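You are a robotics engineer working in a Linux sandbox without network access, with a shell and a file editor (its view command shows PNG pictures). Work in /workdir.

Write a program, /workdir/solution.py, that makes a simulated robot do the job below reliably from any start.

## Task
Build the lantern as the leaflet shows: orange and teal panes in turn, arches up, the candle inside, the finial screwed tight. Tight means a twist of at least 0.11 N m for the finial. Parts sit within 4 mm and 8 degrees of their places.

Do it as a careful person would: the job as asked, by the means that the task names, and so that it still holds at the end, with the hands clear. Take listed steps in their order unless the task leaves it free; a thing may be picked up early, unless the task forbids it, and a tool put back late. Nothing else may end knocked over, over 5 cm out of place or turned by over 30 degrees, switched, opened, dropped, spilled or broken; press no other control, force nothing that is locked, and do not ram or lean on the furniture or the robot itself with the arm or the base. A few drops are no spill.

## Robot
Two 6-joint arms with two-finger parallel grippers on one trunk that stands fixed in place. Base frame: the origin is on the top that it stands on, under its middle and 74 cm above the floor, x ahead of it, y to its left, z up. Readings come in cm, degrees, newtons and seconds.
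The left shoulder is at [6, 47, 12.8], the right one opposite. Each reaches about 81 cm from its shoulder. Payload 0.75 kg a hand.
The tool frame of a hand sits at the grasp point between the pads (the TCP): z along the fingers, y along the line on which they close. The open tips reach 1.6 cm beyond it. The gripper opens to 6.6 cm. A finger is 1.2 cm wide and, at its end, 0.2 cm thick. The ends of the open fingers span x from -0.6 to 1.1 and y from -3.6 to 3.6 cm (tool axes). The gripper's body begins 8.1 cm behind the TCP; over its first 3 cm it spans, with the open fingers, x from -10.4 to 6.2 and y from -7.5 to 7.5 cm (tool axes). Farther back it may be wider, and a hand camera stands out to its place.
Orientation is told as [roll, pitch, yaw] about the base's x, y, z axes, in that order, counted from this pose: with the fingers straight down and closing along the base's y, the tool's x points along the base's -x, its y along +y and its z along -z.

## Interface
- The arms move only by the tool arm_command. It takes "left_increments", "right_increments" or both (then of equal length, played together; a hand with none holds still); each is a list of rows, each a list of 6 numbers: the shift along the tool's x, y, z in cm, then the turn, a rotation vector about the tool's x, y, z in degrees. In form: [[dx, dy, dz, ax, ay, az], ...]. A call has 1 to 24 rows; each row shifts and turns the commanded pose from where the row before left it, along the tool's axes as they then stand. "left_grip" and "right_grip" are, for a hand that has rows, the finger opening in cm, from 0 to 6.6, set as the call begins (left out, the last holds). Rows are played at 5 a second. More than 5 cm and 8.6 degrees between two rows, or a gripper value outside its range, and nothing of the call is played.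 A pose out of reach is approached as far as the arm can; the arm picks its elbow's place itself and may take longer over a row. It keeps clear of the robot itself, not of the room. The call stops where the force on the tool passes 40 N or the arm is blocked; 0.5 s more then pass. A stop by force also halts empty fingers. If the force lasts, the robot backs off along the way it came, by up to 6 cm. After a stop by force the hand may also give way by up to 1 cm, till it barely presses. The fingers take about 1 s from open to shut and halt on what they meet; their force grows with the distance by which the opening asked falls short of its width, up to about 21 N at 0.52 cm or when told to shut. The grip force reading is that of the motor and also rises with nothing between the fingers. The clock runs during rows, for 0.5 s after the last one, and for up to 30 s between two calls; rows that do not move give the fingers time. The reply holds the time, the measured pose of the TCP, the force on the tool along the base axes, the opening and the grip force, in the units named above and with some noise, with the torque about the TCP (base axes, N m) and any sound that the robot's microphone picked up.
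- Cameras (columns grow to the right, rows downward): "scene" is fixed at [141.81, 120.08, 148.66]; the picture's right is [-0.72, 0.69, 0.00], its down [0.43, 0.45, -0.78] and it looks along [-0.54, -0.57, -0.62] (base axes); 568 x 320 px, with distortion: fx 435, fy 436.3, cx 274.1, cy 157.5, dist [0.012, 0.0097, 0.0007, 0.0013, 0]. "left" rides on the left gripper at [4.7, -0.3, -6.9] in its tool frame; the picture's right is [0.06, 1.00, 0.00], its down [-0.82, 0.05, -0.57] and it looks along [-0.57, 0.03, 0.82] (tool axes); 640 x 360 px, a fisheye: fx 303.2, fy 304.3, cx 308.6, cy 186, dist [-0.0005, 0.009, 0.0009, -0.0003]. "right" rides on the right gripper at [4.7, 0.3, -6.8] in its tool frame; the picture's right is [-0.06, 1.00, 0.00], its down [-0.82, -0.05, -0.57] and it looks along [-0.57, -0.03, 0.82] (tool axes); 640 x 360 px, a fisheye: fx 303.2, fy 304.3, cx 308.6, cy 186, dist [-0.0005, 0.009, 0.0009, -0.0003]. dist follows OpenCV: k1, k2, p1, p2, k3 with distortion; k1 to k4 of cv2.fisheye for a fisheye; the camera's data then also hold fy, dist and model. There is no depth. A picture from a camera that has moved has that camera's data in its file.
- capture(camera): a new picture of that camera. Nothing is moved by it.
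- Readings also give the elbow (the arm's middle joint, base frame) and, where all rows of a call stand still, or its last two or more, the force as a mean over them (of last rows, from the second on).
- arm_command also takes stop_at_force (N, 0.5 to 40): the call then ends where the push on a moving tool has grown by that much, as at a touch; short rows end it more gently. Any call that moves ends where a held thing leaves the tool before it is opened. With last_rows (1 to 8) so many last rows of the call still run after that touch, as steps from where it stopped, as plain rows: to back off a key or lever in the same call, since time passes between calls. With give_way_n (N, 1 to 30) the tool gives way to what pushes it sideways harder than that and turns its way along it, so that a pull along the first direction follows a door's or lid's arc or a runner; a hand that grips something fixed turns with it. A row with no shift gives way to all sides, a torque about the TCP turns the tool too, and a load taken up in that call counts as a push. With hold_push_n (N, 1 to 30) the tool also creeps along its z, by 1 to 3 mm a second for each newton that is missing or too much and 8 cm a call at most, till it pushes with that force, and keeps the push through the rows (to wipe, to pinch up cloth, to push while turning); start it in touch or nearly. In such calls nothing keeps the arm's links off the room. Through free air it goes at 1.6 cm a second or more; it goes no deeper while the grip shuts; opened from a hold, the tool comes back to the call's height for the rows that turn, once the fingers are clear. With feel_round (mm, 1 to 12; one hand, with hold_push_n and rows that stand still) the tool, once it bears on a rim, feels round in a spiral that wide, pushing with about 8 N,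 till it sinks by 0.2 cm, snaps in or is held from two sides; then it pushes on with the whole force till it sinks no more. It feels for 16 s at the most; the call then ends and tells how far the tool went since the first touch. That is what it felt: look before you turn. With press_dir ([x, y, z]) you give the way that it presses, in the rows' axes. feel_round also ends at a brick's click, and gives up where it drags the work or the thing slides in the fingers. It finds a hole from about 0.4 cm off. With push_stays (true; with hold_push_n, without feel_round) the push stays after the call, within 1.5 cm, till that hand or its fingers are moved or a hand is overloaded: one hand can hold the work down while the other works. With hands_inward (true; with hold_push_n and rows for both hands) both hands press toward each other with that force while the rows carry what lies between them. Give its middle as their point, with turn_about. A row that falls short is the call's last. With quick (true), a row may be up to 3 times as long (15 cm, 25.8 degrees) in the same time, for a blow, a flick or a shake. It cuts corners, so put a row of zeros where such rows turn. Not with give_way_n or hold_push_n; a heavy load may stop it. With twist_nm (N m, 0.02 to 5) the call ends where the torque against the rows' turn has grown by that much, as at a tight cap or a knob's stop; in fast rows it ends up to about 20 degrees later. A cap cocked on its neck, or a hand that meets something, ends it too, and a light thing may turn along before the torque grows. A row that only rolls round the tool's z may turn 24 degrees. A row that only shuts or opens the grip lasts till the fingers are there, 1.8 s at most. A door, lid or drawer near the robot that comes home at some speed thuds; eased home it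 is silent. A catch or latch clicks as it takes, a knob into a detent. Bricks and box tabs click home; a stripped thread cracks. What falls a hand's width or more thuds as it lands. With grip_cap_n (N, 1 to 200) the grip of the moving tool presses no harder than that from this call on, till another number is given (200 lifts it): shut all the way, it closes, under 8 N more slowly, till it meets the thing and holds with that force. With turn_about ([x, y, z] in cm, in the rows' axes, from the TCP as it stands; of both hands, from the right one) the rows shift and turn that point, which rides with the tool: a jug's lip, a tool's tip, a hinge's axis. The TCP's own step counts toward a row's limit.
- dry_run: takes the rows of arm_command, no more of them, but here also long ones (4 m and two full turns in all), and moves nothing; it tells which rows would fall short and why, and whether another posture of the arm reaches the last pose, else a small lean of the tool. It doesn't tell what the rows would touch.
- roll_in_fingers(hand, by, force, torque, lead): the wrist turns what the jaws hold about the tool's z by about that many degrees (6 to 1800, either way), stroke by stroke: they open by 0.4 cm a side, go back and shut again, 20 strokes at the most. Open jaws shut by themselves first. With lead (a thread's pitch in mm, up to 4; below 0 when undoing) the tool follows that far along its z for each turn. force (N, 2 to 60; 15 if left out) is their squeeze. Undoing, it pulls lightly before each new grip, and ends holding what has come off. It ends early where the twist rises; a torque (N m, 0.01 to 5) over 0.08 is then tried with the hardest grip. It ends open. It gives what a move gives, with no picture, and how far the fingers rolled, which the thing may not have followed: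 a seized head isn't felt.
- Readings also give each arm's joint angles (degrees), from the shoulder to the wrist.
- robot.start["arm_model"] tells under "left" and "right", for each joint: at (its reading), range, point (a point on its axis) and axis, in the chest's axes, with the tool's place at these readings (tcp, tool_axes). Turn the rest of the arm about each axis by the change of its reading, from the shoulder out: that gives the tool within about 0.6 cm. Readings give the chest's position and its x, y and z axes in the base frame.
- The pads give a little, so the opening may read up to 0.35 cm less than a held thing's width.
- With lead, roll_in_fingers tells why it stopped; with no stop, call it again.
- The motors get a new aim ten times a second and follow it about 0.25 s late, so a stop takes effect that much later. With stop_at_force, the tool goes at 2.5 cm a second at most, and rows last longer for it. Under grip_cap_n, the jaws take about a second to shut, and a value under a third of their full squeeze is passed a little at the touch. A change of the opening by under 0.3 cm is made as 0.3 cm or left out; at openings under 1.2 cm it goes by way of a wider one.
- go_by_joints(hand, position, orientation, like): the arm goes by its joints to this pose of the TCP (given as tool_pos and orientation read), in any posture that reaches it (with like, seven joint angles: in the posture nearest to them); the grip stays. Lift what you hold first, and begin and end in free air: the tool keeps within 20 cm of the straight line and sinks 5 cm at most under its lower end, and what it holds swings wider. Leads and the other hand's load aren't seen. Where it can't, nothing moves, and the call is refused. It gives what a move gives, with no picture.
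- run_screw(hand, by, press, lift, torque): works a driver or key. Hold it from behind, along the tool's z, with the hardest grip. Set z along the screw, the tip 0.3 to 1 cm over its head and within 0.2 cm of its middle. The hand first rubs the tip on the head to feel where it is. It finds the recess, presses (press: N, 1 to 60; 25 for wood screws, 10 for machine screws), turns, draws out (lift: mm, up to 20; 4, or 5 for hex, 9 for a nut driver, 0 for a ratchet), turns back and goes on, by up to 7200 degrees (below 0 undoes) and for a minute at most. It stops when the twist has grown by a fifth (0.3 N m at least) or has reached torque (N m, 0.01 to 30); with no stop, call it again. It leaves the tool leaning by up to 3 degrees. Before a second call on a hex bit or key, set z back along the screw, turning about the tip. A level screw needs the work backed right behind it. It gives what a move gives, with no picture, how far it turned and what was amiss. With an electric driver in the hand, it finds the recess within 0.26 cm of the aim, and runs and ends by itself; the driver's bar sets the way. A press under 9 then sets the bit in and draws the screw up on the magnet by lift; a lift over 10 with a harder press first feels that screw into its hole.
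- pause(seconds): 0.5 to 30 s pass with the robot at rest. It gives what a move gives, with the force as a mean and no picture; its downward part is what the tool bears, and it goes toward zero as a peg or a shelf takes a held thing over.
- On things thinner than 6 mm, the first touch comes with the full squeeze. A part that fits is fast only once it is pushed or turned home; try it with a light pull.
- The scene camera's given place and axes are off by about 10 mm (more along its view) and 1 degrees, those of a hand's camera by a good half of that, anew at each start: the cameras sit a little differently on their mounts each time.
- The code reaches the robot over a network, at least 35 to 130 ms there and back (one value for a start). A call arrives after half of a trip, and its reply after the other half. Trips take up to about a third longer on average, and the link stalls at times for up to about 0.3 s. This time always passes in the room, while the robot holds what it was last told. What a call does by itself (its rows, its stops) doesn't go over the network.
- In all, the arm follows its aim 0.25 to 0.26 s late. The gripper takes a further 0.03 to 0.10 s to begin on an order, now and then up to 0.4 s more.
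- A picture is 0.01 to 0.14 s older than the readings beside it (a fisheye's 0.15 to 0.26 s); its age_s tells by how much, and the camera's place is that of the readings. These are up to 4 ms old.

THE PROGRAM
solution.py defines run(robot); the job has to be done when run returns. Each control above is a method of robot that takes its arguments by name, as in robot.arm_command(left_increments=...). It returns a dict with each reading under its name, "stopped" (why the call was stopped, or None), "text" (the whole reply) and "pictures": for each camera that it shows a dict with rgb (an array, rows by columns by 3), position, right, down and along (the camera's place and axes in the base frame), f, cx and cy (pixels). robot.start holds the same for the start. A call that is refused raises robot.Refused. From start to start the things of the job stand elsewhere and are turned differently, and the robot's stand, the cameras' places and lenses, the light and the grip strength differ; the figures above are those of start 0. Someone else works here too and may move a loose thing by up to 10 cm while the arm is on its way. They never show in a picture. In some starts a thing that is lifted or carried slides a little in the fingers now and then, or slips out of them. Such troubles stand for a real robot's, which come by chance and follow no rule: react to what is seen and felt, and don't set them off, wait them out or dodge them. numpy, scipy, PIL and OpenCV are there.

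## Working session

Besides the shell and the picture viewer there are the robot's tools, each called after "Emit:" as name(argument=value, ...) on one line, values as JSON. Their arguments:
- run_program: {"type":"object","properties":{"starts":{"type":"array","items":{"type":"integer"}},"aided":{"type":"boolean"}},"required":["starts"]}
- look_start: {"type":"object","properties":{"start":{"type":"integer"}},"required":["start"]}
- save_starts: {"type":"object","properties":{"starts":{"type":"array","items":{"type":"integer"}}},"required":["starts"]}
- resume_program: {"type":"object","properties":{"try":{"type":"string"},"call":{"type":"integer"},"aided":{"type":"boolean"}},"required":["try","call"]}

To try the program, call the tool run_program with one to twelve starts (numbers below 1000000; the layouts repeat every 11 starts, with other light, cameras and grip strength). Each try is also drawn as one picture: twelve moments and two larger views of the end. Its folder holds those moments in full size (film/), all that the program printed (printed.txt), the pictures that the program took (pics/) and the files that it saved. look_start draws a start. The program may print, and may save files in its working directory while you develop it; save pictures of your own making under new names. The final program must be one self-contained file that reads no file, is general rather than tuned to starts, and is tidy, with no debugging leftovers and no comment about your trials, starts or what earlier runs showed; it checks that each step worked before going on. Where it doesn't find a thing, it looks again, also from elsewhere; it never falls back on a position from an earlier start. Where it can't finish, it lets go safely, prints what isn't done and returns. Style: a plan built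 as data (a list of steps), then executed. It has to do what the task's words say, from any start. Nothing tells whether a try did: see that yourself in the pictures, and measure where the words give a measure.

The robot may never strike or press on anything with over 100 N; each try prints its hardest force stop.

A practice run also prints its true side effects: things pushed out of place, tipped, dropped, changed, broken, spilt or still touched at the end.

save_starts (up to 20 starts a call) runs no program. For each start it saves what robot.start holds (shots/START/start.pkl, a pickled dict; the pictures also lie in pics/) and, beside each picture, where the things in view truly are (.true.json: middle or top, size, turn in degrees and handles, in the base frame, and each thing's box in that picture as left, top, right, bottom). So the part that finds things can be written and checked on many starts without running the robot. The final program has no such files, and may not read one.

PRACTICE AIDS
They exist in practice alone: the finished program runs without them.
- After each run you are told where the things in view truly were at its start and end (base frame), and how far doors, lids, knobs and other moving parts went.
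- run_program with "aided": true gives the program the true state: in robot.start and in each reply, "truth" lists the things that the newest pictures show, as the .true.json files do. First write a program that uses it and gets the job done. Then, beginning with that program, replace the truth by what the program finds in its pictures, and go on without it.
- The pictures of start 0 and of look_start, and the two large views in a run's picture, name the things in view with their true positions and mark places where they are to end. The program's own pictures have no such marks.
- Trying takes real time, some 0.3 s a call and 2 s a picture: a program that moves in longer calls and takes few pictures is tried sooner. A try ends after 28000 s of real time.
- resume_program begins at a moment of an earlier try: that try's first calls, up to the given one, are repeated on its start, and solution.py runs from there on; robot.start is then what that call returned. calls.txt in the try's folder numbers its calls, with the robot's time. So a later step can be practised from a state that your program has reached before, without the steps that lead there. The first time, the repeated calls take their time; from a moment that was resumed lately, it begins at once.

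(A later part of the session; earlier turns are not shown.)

```bash
cd /workdir && cat src/g_things.py src/g_tz_find.py
```

```text
# ----------------------------------------------------------------------------
# The things on the table, and how a hand keeps clear of them
# ----------------------------------------------------------------------------


class Thing:
    """A thing that stands on the table, with the parts that stand in it."""

    def __init__(self, name, body, symmetry, parts=(), pose=None):
        self.name, self.body, self.symmetry, self.pose = name, body, symmetry, pose
        self.parts = dict(parts)           # key: (shape, seat)

    def shape(self):
        whole = Shape().add(self.body)
        for shape, seat in self.parts.values():
            whole.add(shape, seat)
        return whole

    def pose_of(self, key):
        """The pose of one of its parts, or its own."""
        return self.pose if key is None else self.pose @ self.parts[key][1]

    def remove(self, key):
        if key is None:
            self.pose = None
        else:
            del self.parts[key]

    def restore(self, key, shape, pose):
        if key is None:
            self.pose = pose
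        else:
            self.parts[key] = shape, inverse(self.pose) @ pose

    def top(self):
        return self.shape().lines[:, 2].max(initial=0)

    def solids(self, grow=0.0, body=True, without=()):
        own = [(self.body, np.eye(4))] * body + [part for key, part in self.parts.items() if key not in without]
        return [] if self.pose is None else [s for shape, seat in own
                                             for s in moved_solids(self.pose @ seat, shape.solids, grow)]


def hand_points(width):
    """Points on the outside of the fingers and on the underside of the gripper's body."""
    depth = np.arange(0.0, 9.7, 1.2)
    across = width / 2 + 0.2 + 0.51 * depth + 2.0 * (depth > 4.6)
    fingers = [np.c_[x * (0.55 + 0.36 * depth), y * np.minimum(across, 7.5), -depth] for x in (-1, 0, 1) for y in (-1, 1)]
    body = grid(np.linspace(-10.6, 6, 9), np.linspace(-7.5, 7.5, 9), [-9.7])
    return np.vstack(fingers + [body[(np.abs(body[:, 0]) < 3) | (np.abs(body[:, 1]) < 4)]])


class Obstacles:
    def __init__(self, solids):
        self.planes = np.vstack(solids)
        self.starts = np.cumsum([0] + [len(s) for s in solids[:-1]])

    def gaps(self, points):
        """How far each point is from the nearest solid."""
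        return np.concatenate([np.maximum.reduceat(some @ self.planes[:, :3].T - self.planes[:, 3], self.starts, 1).min(1)
                               for some in np.array_split(points, len(points) // 500 + 1)])


HAND_HULL = faces(hand_points(6.6), hand_points(6.6) - [0, 0, 8])


def clear_of_mast(T):
    """The hand's pose T, shifted away from the mast if it comes too near."""
    hand, axis = Obstacles([HAND_HULL]), grid([0.0], [0.0], np.arange(10, 50, 2))
    while hand.gaps(apply(inverse(T), axis)).min() < MAST_RADIUS + 1.5:
        T = shift(*0.3 * unit(T[:2, 3])) @ T
    return T


def level(T):
    return upright(T[0, 3], T[1, 3], 0, yaw_of(T))


def from_above(T):
    """Whether the fingers of a hand at T point downward and close level."""
    return T[2, 2] < -0.6 and abs(T[2, 1]) < 0.135


def awkwardness(arm, T, heights, points, obstacles):
    """How unfit the pose T is for the arm, when the hand has to rise from it by these heights."""
    cost = 0.0
    for height in heights:
        q = arm.joints_for(shift(z=height) @ T)
        if q is None or arm.lean(q) > arm.room - 0.7 or q[2] < 24 or q[4] > JOINT_HIGH[4] - 6:
            return np.inf
        cost = max(cost, (q[5] / 110) ** 2 + (max(abs(q[5]) - 150, 0) / 6) ** 2 + (max(50 - q[2], 0) / 12) ** 2)
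    gaps = np.min([obstacles.gaps(apply(T, points) + [0, 0, height]) for height in (0, 2, 4)], 0)
    if gaps.min() < -0.3:
        return np.inf
    return cost + 4 * np.sum(np.sort(np.maximum(1.2 - gaps, 0))[-3:] ** 2) + 40 * (gaps.min() < 0)


# ----------------------------------------------------------------------------
# Finding things on the table
# ----------------------------------------------------------------------------

CELL = 0.4


def colour_chart(views, points):
    """How surely every view that shows a point sees something coloured there (0 to 1)."""
    chart = np.full(len(points), np.nan)
    for view in views:
        seen = view.shows(points, MAST.solids) & (unit(view.eye - points)[:, 2] > 0.6)
        if seen.any():
            c = view.colours(points[seen])
            chart[seen] = np.fmin(chart[seen], np.clip((np.ptp(c, axis=1) / (c.max(1) + 0.1) - 0.1) / 0.12, 0, 1))
    return np.nan_to_num(chart, nan=0.4)


def peaks(rating, apart, count):
    """The indices of the best cells of a chart that lie some cells apart."""
    rating, out = rating.copy(), []
    for _ in range(count):
        i, j = np.unravel_index(rating.argmax(), rating.shape)
        out.append((i, j))
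        rating[max(i - apart, 0):i + apart + 1, max(j - apart, 0):j + apart + 1] = -np.inf
    return out


def by_colour(views, shape, symmetry, xs, ys, free):
    """Likely poses of a coloured thing, from its footprint."""
    chart = colour_chart(views, grid(xs, ys, [0.5])).reshape(len(xs), len(ys)).astype(np.float32)
    cells = span(np.hypot(*shape.lines[:, :2].T).max() + 2.5, CELL)
    yaws, ratings = np.arange(0, max(symmetry, 1), 4.0), []
    for yaw in yaws:
        gaps = Obstacles(moved_solids(turn(2, yaw), shape.solids)).gaps(grid(cells, cells, [0.15]))
        inner, rim = gaps < 0, (gaps > 0.5) & (gaps < 2)
        mask = (inner / inner.sum() - 0.8 * rim / rim.sum()).reshape(len(cells), -1).astype(np.float32)
        ratings.append(cv2.filter2D(chart, -1, mask, borderType=cv2.BORDER_REPLICATE))
    best, rating = np.argmax(ratings, 0), np.where(free, np.max(ratings, 0), -1)
    return [upright(xs[i], ys[j], 0, yaws[best[i, j]]) for i, j in peaks(rating, 5, 5)
            if rating[i, j] > max(0.3, rating.max() - 0.25)]


def by_outline(views, shape, xs, ys, free, blockers):
    """Likely places of a small round thing, from its outline in each view."""
    ratings = np.zeros((len(views), *free.shape))
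    for i, j in grid(np.arange(0, len(xs), 12), np.arange(0, len(ys), 12)):
        tile = np.s_[i:i + 12, j:j + 12]
        places = grid(xs[tile[0]], ys[tile[1]], [0.0])
        middle = places.mean(0)
        for view, rating in zip(views, ratings) if free[tile].any() else ():
            seen = view.shows(places + [0, 0, 2], blockers) & (unit(view.eye - places)[:, 2] > 0.6)
            if seen.mean() > 0.3:
                found = view.sweep(shape, shift(*middle), np.c_[places - middle, 0 * places], blur=1.5, points=60)
                rating[tile] = (seen * found).reshape(rating[tile].shape)
    rating = np.linalg.norm([cv2.dilate(r, np.ones((5, 5))) + 0.1 * r for r in ratings], 4, axis=0)
    return [upright(xs[i], ys[j]) for i, j in peaks(np.where(free, rating, -1), 6, 5)]


def confirm(views, shape, T, symmetry, blockers, within=1.5):
    """Fit a guess in the views that show it best. Gives the share of edges found, and the sightings."""
    def worth(view):
        return len(view.visible(shape, T, blockers)) / np.linalg.norm(view.eye - T[:3, 3])

    ranked = sorted(views, key=worth, reverse=True)[:3]
    offsets = changes((within, 0.25), (within, 0.25), yaw=(8 * bool(symmetry), 2))
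    sigma = [1, 1, 0.3, 0.7, 0.7, 3 if symmetry else 0]
    fits = [(view, search_pose([view], shape, T, offsets, sigma, blockers, 2.0))
            for view in ranked if worth(view) > 0.5 * worth(ranked[0])]
    return (np.mean([fit.share for _, fit in fits]) if fits else 0.0), fits


def find(thing, views, low, high, others):
    """Search a stretch of the table for a thing. Gives the share of its edges found, and the sightings."""
    xs, ys = (np.arange(a, b, CELL) for a, b in zip(low, high))
    free = (Obstacles(others).gaps(grid(xs, ys, [0.5])) > 1).reshape(len(xs), len(ys))
    if thing.symmetry:
        guesses = by_colour(views, thing.shape(), min(thing.symmetry, 180), xs, ys, free)
        if thing.pose is not None:         # of turns that look alike, the one that it had
            turns = [yaw_of(inverse(T) @ thing.pose) for T in guesses]
            guesses = [T @ turn(2, a - wrap(a, min(thing.symmetry, 180))) for T, a in zip(guesses, turns)]
        guesses += [T @ turn(2, 180) for T in guesses if thing.symmetry > 180]
    else:
        guesses = by_outline(views, thing.body, xs, ys, free, others)
    results = [confirm(views, thing.shape(), T, thing.symmetry, others) for T in guesses]
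    vnote("  find", thing.name, [(round(float(s), 2), T[:2, 3].round(1).tolist()) for (s, _), T in zip(results, guesses)])
    return max(results, key=lambda r: r[0], default=(0.0, []))


def room_beside(arm, views):
    """How far the upper arm may lean out: a wall may stand where the table ends."""
    ends, out = [], np.arange(48, 72, 0.25)
    for view in views:
        lines = np.stack([grid([x], -arm.sign * out, [0.0]) for x in np.arange(18, 33)])
        lines = lines[[view.shows(line[:64]).all() for line in lines]]
        if len(lines) >= 5:
            c = np.log(view.colours(lines) + 0.05)
            step = np.median(np.linalg.norm(c[:, 4:] - c[:, :-4], axis=2), 0)
            if step.max() > 0.2:
                ends.append(out[2:-2][np.argmax(step > max(0.2, 0.4 * step.max()))])
    if -arm.sign * arm.robot.start["pictures"]["scene"]["position"][1] > abs(arm.shoulder[1]) + MOST_ROOM:
        return MOST_ROOM                   # the scene camera looks in from that side
    return np.clip(np.median(ends) - abs(arm.shoulder[1]) - 0.5, LEAST_ROOM, 15.0) if ends else LEAST_ROOM


def tints(views, rack):
    """How much more teal than orange each pane in the rack looks."""
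    seen = {key: [] for key in rack.parts}
    glass = grid(span(1.5, 0.3), [0.0], np.arange(2, 9, 0.4))
    for view in views:
        fit = search_pose([view], rack.shape(), rack.pose, changes((2, 0.25), (2, 0.25)), [1, 1, 0.5, 1, 1, 2], blur=2.0)
        placed = Thing(rack.name, rack.body, rack.symmetry, rack.parts, fit.pose)
        for key, (_, seat) in rack.parts.items() if fit.share > 0.55 else ():
            points = apply(fit.pose @ seat, glass)
            facing = np.abs(unit(view.eye - points) @ fit.pose[:3, 1]) > 0.2
            points = points[facing & view.shows(points, placed.solids(0.1, without=[key]))]
            if len(points):
                c = view.colours(points)
                seen[key] += list((c[:, 2] - c[:, 0]) / (c.sum(1) + 0.05))
    return {key: np.percentile(values, 70) for key, values in seen.items() if len(values) > 20}
```

```bash
cd /workdir && sed -n 1,270p src/h_builder.py
```

```text
# ----------------------------------------------------------------------------
# The kinds of parts: how each is held and how deep it goes in
# ----------------------------------------------------------------------------

ANY_YAW = range(0, 360, 15)
ANY_PITCH = (0, 5, -5, 10, -10, 15, -15, 20, -20, 25, 30)
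ASLANT = (40, 50)


@dataclass
class Kind:
    name: str
    shape: Shape
    height: float
    width: float                           # as the fingers read it
    depth: float                           # how deep it is put into its seat
    grip_height: float
    opening: float
    foot: float = 0.0                      # half the width of its foot
    tips: tuple = (0.0, 0.0)               # how far the fingertips go beside and beyond the grip height
    drop: float = 0.0                      # how high over its seat it is let go
    slide: float = 0.0                     # the allowance for its sliding down in the fingers
    yaws: tuple = ANY_YAW
    pitches: tuple = ANY_PITCH

    @property
    def hover(self):
        """This far above the grasp the fingers are clear."""
        return self.height - self.grip_height + 1.5

    def grasp(self, yaw, pitch):
        """The pose of the fingertips in the part's frame."""
        beside, beyond = self.tips
        return hand_pose(0, 0, self.grip_height + beyond, yaw, pitch) @ shift(beside, 0, beyond)


CANDLE_KIND = Kind("candle", CANDLE, 7.8, 3.62, 1.47, 2.8, 5.6, foot=1.9, slide=2.5)
POST_KIND = Kind("post", POST, POST_HEIGHT, 1.67, 1.7, 8.8, 3.2, slide=2.5)
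PANE_KIND = Kind("pane", PANE, PANE_HEIGHT, 0.18, 11.0, 7.2, 1.4, foot=2.8, tips=(0, 2.6), yaws=(0, 180), pitches=ANY_PITCH[:-1])
ROOF_KIND = Kind("roof", ROOF, 8.1, 2.9, 1.0, 5.9, 5.0, foot=6.5, pitches=ANY_PITCH[:6])
FINIAL_KIND = Kind("finial", FINIAL, 3.8, 2.55, 0.8, 0.35, 4.6, tips=(FINGERTIP[0, 3], 0))

# A post or pane that has fallen over: how it is held then, and the ways it may lie
FALLEN = {"post": (replace(POST_KIND, grip_height=8.5, tips=(0, 0.6), pitches=ASLANT),
                   [shift(z=0.88) @ turn(1, 90) @ upright(0, 0, -POST_HEIGHT / 2, roll) for roll in (0, 30, 60, 90)]),
          "pane": (replace(PANE_KIND, width=5.55, opening=6.6, grip_height=9.7, tips=(0, 0), depth=8.8, drop=2.2,
                           yaws=(90, 270), pitches=ASLANT),
                   [shift(z=0.135) @ turn(0, 90) @ shift(z=-PANE_HEIGHT / 2)])}


class Load:
    """A part in a hand: its kind, its pose in the hand, and where it was taken from."""

    def __init__(self, kind, held, thing, key, origin):
        self.kind, self.held, self.thing, self.key, self.origin = kind, held, thing, key, origin

    def returned(self):
        self.thing.restore(self.key, self.kind.shape, self.origin)


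# ----------------------------------------------------------------------------
# The workbench: what stands where, and looking for it
# ----------------------------------------------------------------------------

POST_TOP = SOCKETS[0][2, 3] + POST_HEIGHT
LOOKOUTS = [[(10, 26, 90), (14, 24, 135), (18, 21, 180), (30, 24, 180), (30, 6, 180)],   # x, out to the side, yaw
            [(22, 24, 90), (8, 20, 150), (25, 28, 50), (20, 20, 0), (24, 10, 120)]]
OVER_LANTERN = [(14, 24, 135), (18, 21, 180), (28, 18, 180)]
AROUND_BASE = [(140, 4, 17), (140, 2, 10), (70, 5, 17), (70, 2, 10), (0, 2, 10), (0, 4, 17)]   # yaw, set back, height
FOUND = 0.55                               # the share of its edges that shows a thing is there


class Bench:
    def __init__(self, robot):
        self.robot = robot
        self.arms = [Arm(robot, "left"), Arm(robot, "right")]
        self.base = Thing("base", BASE, 60)
        self.block = Thing("post block", BLOCK, 360, enumerate((POST, seat) for seat in BLOCK_SEATS))
        self.rack = Thing("pane rack", RACK, 180, enumerate((PANE, seat) for seat in RACK_SEATS))
        self.roof = Thing("roof", ROOF, 60)
        self.finial = Thing("finial", FINIAL, 0)
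        self.candle = Thing("candle", CANDLE, 0)
        self.loose = [self.rack, self.block, self.roof, self.finial, self.candle]
        self.fallen = Thing("fallen part", Shape(), 360)
        self.things = [self.base, *self.loose, self.fallen, Thing("mast", MAST, 0, pose=np.eye(4))]
        self.colours = {}                  # of the panes in the rack
        self.tallest = POST_TOP

    def look(self, arm):
        return View(self.robot.capture(camera=arm.side)["pictures"][arm.side], arm)

    def solids(self, but=None, key=None, grow=0.0):
        """The solids of everything on the table, but for one thing or one of its parts."""
        return [s for thing in self.things if thing is not but or key is not None
                for s in thing.solids(grow, without=[key] * (thing is but))]

    def other(self, arm):
        return self.arms[arm is self.arms[0]]

    def make_way(self, arm):
        other = self.other(arm)
        if np.linalg.norm((other.pose - self.rest(other))[:3, 3]) > 3:
            self.park(other)

    def clearance(self, arm):
        """The height at which a hand, with what it holds, passes over everything."""
        return self.tallest + 2 + (arm.load.kind.grip_height + arm.load.kind.slide if arm.load else 0)

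    def go(self, arm, T, **options):
        """Take the hand, with what it holds, over everything to a pose."""
        self.make_way(arm)
        arm.travel(T, self.clearance(arm), **options)

    @staticmethod
    def rest(arm):
        return hand_pose(27, -30 * arm.sign, 26, -10 * arm.sign)

    def park(self, arm):
        arm.travel(self.rest(arm), self.clearance(arm))

    def arm_for(self, thing):
        return self.arms[int(thing.pose[1, 3] < 0)]

    def look_round(self, arm, lookouts):
        views = []
        for x, y, yaw in lookouts:
            self.go(arm, hand_pose(x, -arm.sign * y, 27, arm.sign * yaw, 15), still=1)
            views.append(self.look(arm))
        return views

    def locate(self, thing, views):
        """Search some views for a thing; tells whether it was found."""
        results = []
        for arm in self.arms:
            own = [view for view in views if view.arm is arm]
            sides = sorted((-46 * arm.sign, (14 if thing is self.base else 3) * arm.sign))
            if own:
                results.append(find(thing, own, (-8, sides[0]), (40, sides[1]), self.solids(thing)))
        share, fits = max(results, key=lambda result: result[0])
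        if share > FOUND:
            thing.pose = level(max((fit for _, fit in fits), key=lambda fit: fit.count).pose)
        note("  locate", thing.name, round(share, 2), None if thing.pose is None else thing.pose[:2, 3])
        return share > FOUND

    def seek(self, thing, rounds=LOOKOUTS):
        """Look for a thing from more and more places till it is found."""
        arms = self.arms if thing.pose is None or thing.pose[1, 3] > 0 else self.arms[::-1]
        for lookouts in rounds:
            for arm in arms:
                if not (arm.load and arm.load.kind is ROOF_KIND) and self.locate(thing, self.look_round(arm, lookouts)):
                    return
        raise Trouble("the %s is not to be seen" % thing.name)

    def sight(self, view, thing, blockers=(), yaw=4):
        """Set a thing's pose by a near view; tells whether it is still about where it was."""
        blockers = self.solids(thing, grow=0.1) + list(blockers)
        sigma = [1, 1, 0.5, 0.7, 0.7, 3 if thing.symmetry else 0]
        shape = thing.shape()
        fit = fit_pose([view], shape, thing.pose, sigma, blockers, prior=level(thing.pose))
        if fit.share < 0.75 or np.linalg.norm(fit.pose[:3, 3] - thing.pose[:3, 3]) > 0.15:
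            offsets = changes((1.8, 0.15), (1.8, 0.15), (0.6, 0.3), yaw=(yaw * bool(thing.symmetry), 2))
            wide = search_pose([view], shape, level(thing.pose), offsets, sigma, blockers)
            fit = max(fit, wide, key=Fit.merit)
        note("  sight", thing.name, round(fit.share, 2), fit.count, to_vector(inverse(thing.pose) @ fit.pose))
        found = fit.count > 25 and fit.share > FOUND - 0.1 * (fit.count > 150)
        if found:
            thing.pose = fit.pose
        return found

    def circle_base(self, arm, sightings):
        """Look at the base from all round, for the calibration."""
        for yaw, back, height in AROUND_BASE:
            for attempt in range(3):
                x, y, _ = self.base.pose[:3, 3] - polar(back, yaw * arm.sign)
                self.go(arm, hand_pose(x, y, height, yaw * arm.sign), still=1)
                view = self.look(arm)
                fit = search_pose([view], BASE, self.base.pose, changes((2.5, 0.25), (2.5, 0.25), (1, 0.5), yaw=(4, 2)),
                                  [2, 2, 2, 4, 4, 4], blur=2.5)
                if fit.share > FOUND:
                    sightings[-1].append((view, fit))
                    break
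                self.seek(self.base)
                sightings.append([])

    def survey(self):
        """Calibrate both arms and find everything."""
        views, sightings = [], [[]]
        for arm in sorted(self.arms, key=lambda a: -abs(a.pose[1, 3])):
            self.park(arm)
        for arm in self.arms:
            own = self.look_round(arm, LOOKOUTS[0])
            calibrate_eye(arm, own)
            if not self.locate(self.base, own[-1:]):
                self.seek(self.base)
            self.circle_base(arm, sightings)
            views += own
        self.base.pose = calibrate_joints(sightings)
        for view in views:
            view.locate()
        for arm in self.arms:
            arm.room = room_beside(arm, [view for view in views if view.arm is arm])
        note("  room", [arm.room for arm in self.arms])
        for thing in [thing for thing in self.loose if not self.locate(thing, views)]:
            self.seek(thing, LOOKOUTS[::-1])
        self.sort_panes([view for view in views if view.arm is self.arm_for(self.rack)])

    def sort_panes(self, views):
        """Tell the three orange panes from the three teal ones."""
        seen = tints(views, self.rack)
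        if len(seen) < 5:
            seen.update(tints(self.look_round(self.arm_for(self.rack), LOOKOUTS[1]), self.rack))
        if len(seen) < 5:
            raise Trouble("the colours of the panes are not to be seen")
        middle = (min(seen.values()) + max(seen.values())) / 2
        order = sorted(self.rack.parts, key=lambda key: seen.get(key, middle))
        self.colours = dict(zip(order, ["orange"] * 3 + ["teal"] * 3))


# ----------------------------------------------------------------------------
# Taking parts and putting them in
# ----------------------------------------------------------------------------

HOVER = 0.8                                # a part is brought at least this high over the mouth of its seat
PADS = shift(z=-0.8)                       # where a part swings in the fingers
SLIDES = changes(x=(0.45, 0.15), z=(2.2, 0.1), pitch=(12, 1)) - [0, 0, 1, 0, 0, 0]
VIEWPOINTS = grid(np.arange(15, 140, 10), [26, 30, 34, 38], [20, 30, 40])   # bearing, distance, elevation
NUDGES = [(0, 0), (0, 0), *polar(0.12, np.arange(0, 360, 120))[:, :2], *polar(0.2, np.arange(60, 360, 120))[:, :2]]


class Hands(Bench):
    def grasps(self, arm, thing, key, kind, seats, pitches):
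        """The ways to hold a part both where it is and on one of the seats, the least awkward first."""
        part = thing.pose_of(key)
        points, obstacles = hand_points(kind.opening), Obstacles(self.solids(thing, key))
        near = [other.top() for other in self.things[:-1] if other.pose is not None and other is not self.base
                and np.linalg.norm(other.pose[:2, 3] - part[:2, 3]) < 22]
        rise = np.array([0, 0.5, 1]) * max(max(near, default=0) + 1 - part[2, 3], kind.hover)
        queue = sorted(((pitch / 8) ** 2, "take", yaw, pitch, 0) for pitch in pitches for yaw in kind.yaws
                       if from_above(part @ kind.grasp(yaw, pitch)))
        while queue and queue[0][0] < np.inf:
            cost, stage, yaw, pitch, k = heapq.heappop(queue)
            grasp = kind.grasp(yaw, pitch)
            if stage == "take":
                heapq.heappush(queue, (cost + awkwardness(arm, part @ grasp, rise, points, obstacles), "put", yaw, pitch, 0))
            elif stage == "put":
                costs = [awkwardness(arm, self.base.pose @ seat @ grasp, (0, kind.depth + HOVER), points, obstacles)
                         for seat in seats]
                heapq.heappush(queue, (cost + min(costs), "done", yaw, pitch, np.argmin(costs)))
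            else:
                note("  grasp", round(cost, 1), pitch, yaw)
                yield grasp, seats[k]

    def best_grasp(self, arm, thing, key, kind, seats, pitches):
        """The best grasp, with its seat, that the robot's own body leaves room for."""
        self.make_way(arm)
        for grasp, seat in self.grasps(arm, thing, key, kind, seats, pitches):
            if arm.gets_to(shift(z=-0.4) @ thing.pose_of(key) @ grasp, self.tallest + 2):
                return grasp, seat
        return None, None

    def choose_grasp(self, arm, thing, key, kind, seats, pitches=None):
        """A grasp and its seat; the arm leans out further only for a pane that cannot be had otherwise."""
        room = arm.room
        for arm.room in np.arange(room, (MOST_ROOM if thing is self.rack else room) + 0.1, 1.5):
            grasp, seat = self.best_grasp(arm, thing, key, kind, seats, pitches or kind.pitches)
            if grasp is not None:
                return grasp, seat
        arm.room = room
        raise Trouble("there is no way to reach the %s" % kind.name)
```

```bash
cd /workdir && sed -n 271,514p src/h_builder.py
```

```text
    def see_part(self, view, thing, key, kind):
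        """The pose of a part that stands in a holder."""
        if key is None:
            return thing.pose
        offsets = changes(yaw=(60 * (kind.shape is POST), 6))
        blockers = self.solids(thing, key, 0.05)
        sigma = [0.03, 0.1, 0.02, 1, 0.1, 2] if kind.shape is PANE else [0.1, 0.1, 0.05, 1, 1, 4]
        fit = search_pose([view], kind.shape, thing.pose_of(key), offsets, sigma, blockers)
        note("  part", round(fit.share, 2), fit.count, to_vector(inverse(thing.pose_of(key)) @ fit.pose))
        return fit.pose

    def fetch(self, thing, key, kind, seats, pitches=None):
        """Take a part. Gives the arm that holds it and the seat that suits the grasp."""
        for attempt in range(5):
            arm = self.arm_for(thing)
            grasp, seat = self.choose_grasp(arm, thing, key, kind, seats, pitches)
            above = shift(z=kind.hover)
            self.go(arm, above @ thing.pose_of(key) @ grasp, still=1, grip=kind.opening)
            view = self.look(arm)
            if not self.sight(view, thing):
                self.seek(thing)
                continue
            part = self.see_part(view, thing, key, kind)
            twist = yaw_of(inverse(thing.pose_of(key)) @ part)
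            if abs(twist) > 12:
                thing.parts[key] = kind.shape, thing.parts[key][1] @ turn(2, twist)
                continue
            if np.linalg.norm((above @ part @ grasp - arm.pose)[:2, 3]) > 0.3:
                arm.settle(above @ part @ grasp, across=0.15, along=0.6, tries=2)
            arm.move(shift(z=0.6) @ part @ grasp, pace=1.5)
            arm.settle(part @ grasp, across=0.1, tries=3)
            arm.grip(0)
            note("  width", arm.width, to_vector(inverse(part @ grasp) @ arm.pose))
            if abs(arm.width - kind.width) < 0.4:
                slack = to_vector(grasp @ inverse(arm.pose) @ part)
                held = inverse(grasp) @ from_vector(slack * ([1, 0, 1, 0, 1, 0] if kind.shape is PANE else 1))
                arm.load = Load(kind, held, thing, key, part)
                thing.remove(key)
                return arm, seat
            self.let_go(arm, kind)
        raise Trouble("the %s could not be taken" % kind.name)

    def let_go(self, arm, kind):
        """Open the fingers and rise clear of the part."""
        arm.load = None
        arm.relax()
        arm.grip(kind.opening)
        arm.move(arm.raised(arm.pose, arm.pose[2, 3] + kind.hover), still=1)

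    def put_back(self, arm):
        """Return the part in the hand to where it was taken from."""
        load = arm.load
        T = load.origin @ inverse(load.held)
        self.go(arm, shift(z=3) @ T)
        arm.settle(shift(z=2.1) @ T, load.held[:3, 3], tries=5)
        arm.move(T, pace=0.6, still=1)
        self.let_go(arm, load.kind)
        load.returned()

    def face(self, arm, target, obstacles, worth):
        """Send an empty hand to the free place of most worth from which its camera sees a target from the side."""
        points, ways = hand_points(6.6), []
        for bearing, distance, elevation in VIEWPOINTS * [-arm.sign, 1, 1]:
            eye = target + distance * polar(np.cos(np.radians(elevation)), bearing, np.sin(np.radians(elevation)))
            T = hand_pose(0, 0, 0, bearing + 180, elevation - 55)
            T = shift(*eye - (T @ arm.eye)[:3, 3]) @ T
            if awkwardness(arm, T, (0,), points, obstacles) < 2.5:
                ways.append((worth(eye) / distance, T))
        for _, T in sorted(ways, key=lambda way: -way[0]):
            if arm.gets_to(T, self.clearance(arm)):
                arm.travel(T, self.clearance(arm), still=1, grip=6.6)
                arm.watching = None
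                note("  watch", round(_ * 100, 2), T[:3, 3].round(), len(ways))
                return
        raise Trouble("there is no side view of the lantern")

    def watch(self, arm, seat):
        """Send the other hand to where it has a good side view of the part over its seat."""
        load, hand = arm.load, self.hovering(arm, seat)
        way = arm.route(hand, self.clearance(arm)) + arm.route(self.rest(arm), self.tallest + 2, self.carrying(arm, seat, 0))
        obstacles = Obstacles(self.solids() + [moved_solids(arm.pose_at(q), [HAND_HULL], 2.5)[0] for q in way])
        blockers = self.solids() + moved_solids(hand, finger_shape(arm.width).solids)
        part = apply(hand @ load.held, load.kind.shape.lines[::5, :3])
        target = apply(self.base.pose, [*seat[:2, 3] / 2, np.clip(seat[2, 3] + load.kind.depth, 8, 17)])
        self.face(self.other(arm), target, obstacles,
                  lambda eye: (1 - hidden(part, eye, blockers).mean()) * min(abs(unit(eye - target) @ hand[:3, 1]), 0.7))

    def anchor(self, view, blockers, guess=None, yaw=0):
        """Place a view so that it shows the lantern where the bench has it. Gives the lantern as it was seen."""
        shape, blockers = self.base.shape(), self.solids(self.base, grow=0.1) + blockers
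        sigma, offsets = [1, 1, 0.5, 0.5, 0.5, 2], changes((1.2, 0.15), (1.2, 0.15), (0.6, 0.15), yaw=(yaw, 3))
        fit = fit_pose([view], shape, self.base.pose if guess is None else guess, sigma, blockers, prior=self.base.pose)
        if guess is None or fit.share < 0.6:
            fit = max(fit, search_pose([view], shape, self.base.pose, offsets, sigma, blockers, keep=1), key=Fit.merit)
        note("  anchor", round(fit.share, 2), fit.count, to_vector(inverse(self.base.pose) @ fit.pose))
        view.locate(self.base.pose @ inverse(fit.pose))
        return fit

    def both_views(self, arm, kind, part):
        """A picture by the working hand, which sets the lantern's pose, and one by the watching hand.

        Gives none if the lantern is not where it was. A part at the given pose hides some of it.
        """
        other, own, blockers = self.other(arm), self.look(arm), moved_solids(part, kind.shape.solids, 0.2)
        if kind is not ROOF_KIND and not self.sight(own, self.base, blockers):
            return []
        side = self.look(other)
        fit = self.anchor(side, blockers + moved_solids(np.eye(4), own.fingers, 0.1), other.watching)
        other.watching = fit.pose
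        return [own, side] if fit.share > 0.45 else []

    def see_load(self, arm):
        """Measure the lantern and the part in the hand, which may have slid or swung between the pads."""
        load = arm.load
        views = self.both_views(arm, load.kind, arm.pose @ load.held)
        if not views:
            return False
        pivot = PADS @ turn(1, np.degrees(np.arctan2(load.held[0, 2], load.held[2, 2])))
        shape, T = Shape().add(load.kind.shape, inverse(pivot) @ load.held), arm.pose @ pivot
        blockers, sigma = self.solids() + views[0].fingers, [0.3, 0.05, 0.3, 0.5, 2, 1 if load.kind.shape is PANE else 3]
        near = fit_pose(views, shape, T, sigma, blockers)
        fit = max(near, search_pose(views, shape, T, SLIDES, sigma, blockers), key=lambda f: f.merit() * (1.06 if f is near else 1))
        note("  held", round(fit.share, 2), fit.count, to_vector(inverse(T) @ fit.pose), "near %.2f" % near.share)
        vdebug(views, shape, T, fit, blockers)
        if fit.share > 0.45:
            load.held = inverse(arm.pose) @ fit.pose @ inverse(pivot) @ load.held
        return fit.share > 0.45

    def offset(self, arm, seat):
        """How far the part in the hand is from its seat."""
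        return to_vector(inverse(self.base.pose @ seat) @ arm.pose @ arm.load.held)

    def carrying(self, arm, seat, height):
        """The pose of the hand that has its part this high over a seat."""
        return self.base.pose @ seat @ shift(z=height) @ inverse(arm.load.held)

    def hovering(self, arm, seat, higher=0.0):
        T = self.carrying(arm, seat, arm.load.kind.depth + HOVER)
        return arm.raised(T, T[2, 3] + 0.6 + higher)

    def line_up(self, arm, seat, nudge, first):
        """Bring the part just over the mouth of its seat, by sight."""
        load, depth = arm.load, arm.load.kind.depth
        for attempt in range(3):
            if first or attempt:
                self.watch(arm, seat)
                arm.travel(self.hovering(arm, seat, load.kind.slide), self.clearance(arm), still=1)
                if load.kind.slide and self.see_load(arm):
                    arm.move(self.hovering(arm, seat), pace=1.2, still=1)
            if self.see_load(arm):
                break
            self.seek(self.base)
        else:
            raise Trouble("the lantern or the %s is not to be seen" % load.kind.name)
        note("  hover", self.offset(arm, seat))
        arm.settle(self.carrying(arm, seat @ shift(*nudge), depth + 0.35), load.held[:3, 3], 0.055, 0.25, 5)
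        note("  settled", self.offset(arm, seat))

    def sink(self, arm, seat, height):
        """Lower the part gently towards a height over its seat; tells whether it got about there."""
        for extra in (0.0, 0.45):
            arm.move(self.carrying(arm, seat, height - extra), pace=0.5 + 0.2 * abs(self.offset(arm, seat)[2] - height), learn=0)
            note("  sink", round(height, 2), self.offset(arm, seat), arm.reply["stopped"] or "")
            if self.offset(arm, seat)[2] < height + 0.25:
                return True
        return False

    def height_left(self, arm, seat):
        """Look from the side at how high over its seat the highest point of the part's foot is."""
        self.see_load(arm)
        miss = self.offset(arm, seat)
        note("  left", miss)
        return miss[2] + arm.load.kind.foot * np.radians(np.hypot(*miss[3:5]))

    def insert(self, arm, seat):
        """Put the part in the hand into its seat: try the mouth lightly, and go on only if it enters."""
        depth = arm.load.kind.depth
        for count, nudge in enumerate(NUDGES):
            self.line_up(arm, seat, nudge, count == 0)
            aim = seat @ shift(*nudge)
            if self.sink(arm, aim, depth - 0.6) and self.height_left(arm, seat) < depth - 0.2:
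                all(self.sink(arm, aim, height) for height in np.linspace(depth - 0.6, 0, int(depth / 3) + 2)[1:])
                if self.height_left(arm, seat) < 0.45 + 0.1 * depth:
                    return
            arm.move(self.hovering(arm, seat), pace=1.2, still=1)
        raise Trouble("the %s does not go into its place" % arm.load.kind.name)

    def sits(self, views, kind, seat):
        """Tell whether these views show a part on a seat."""
        T, blockers = self.base.pose @ seat, self.solids(grow=0.03) + [s for view in views[:1] for s in view.fingers]
        fit = search_pose(views, kind.shape, T, changes(z=(1.5, 0.1)), [0.1, 0.1, 0.3, 1, 1, 3], blockers)
        miss = to_vector(inverse(T) @ fit.pose)
        note("  check", round(fit.share, 2), fit.count, miss)
        vdebug(views, kind.shape, T, fit, blockers)
        return fit.share > 0.5 and fit.count > 35 and np.abs(miss[:3]).max() < 0.4

    def check(self, arm, kind, seat):
        """Tell whether a part that was let go sits on its seat; in doubt, look from more places."""
        part = self.base.pose @ seat
        views = self.both_views(arm, kind, part)
        for arm in self.arms:
            if views and self.sits(views, kind, seat):
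                return True
            views = [view for view in self.look_round(arm, OVER_LANTERN)
                     if self.anchor(view, moved_solids(part, kind.shape.solids, 0.2)).share > 0.5]
        return bool(views) and self.sits(views, kind, seat)

    def add(self, thing, key, kind, name, seats):
        """Take a part, put it on one of the seats of the lantern and check it."""
        if self.fallen.parts:
            thing, key, kind = self.fallen, 0, FALLEN[kind.name][0]
        arm, release = self.fetch(thing, key, kind, [seat @ shift(z=kind.drop) for seat in seats])
        load, seat = arm.load, release @ shift(z=-kind.drop)
        with suppress(Dropped):
            self.insert(arm, release)
        self.let_go(arm, kind)
        if not self.check(arm, kind, seat):
            raise Dropped(load)
        self.base.parts[name] = kind.shape, seat
        self.park(arm)

    def shown_by(self, views, load):
        """Tell whether some views show a dropped part: in its holder, or standing or lying on the table."""
        shape = load.kind.shape
        if load.key is None:
            return self.locate(load.thing, views)
        if load.thing is not self.fallen and confirm(views, shape, load.origin, 120, self.solids(grow=0.05), 0.5)[0] > 0.65:
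            load.returned()
            return True
        for way in FALLEN[load.kind.name][1]:
            self.fallen.pose, self.fallen.parts = None, {0: (shape, way)}
            if self.locate(self.fallen, views):
                return True
        self.fallen.parts = {}
        return False

    def track_down(self, load):
        for lookouts in LOOKOUTS:
            for arm in self.arms if load.origin[1, 3] > 0 else self.arms[::-1]:
                if self.shown_by(self.look_round(arm, lookouts), load):
                    return
        raise Trouble("the %s is not seen in its place, nor where it can be taken from" % load.kind.name)
```

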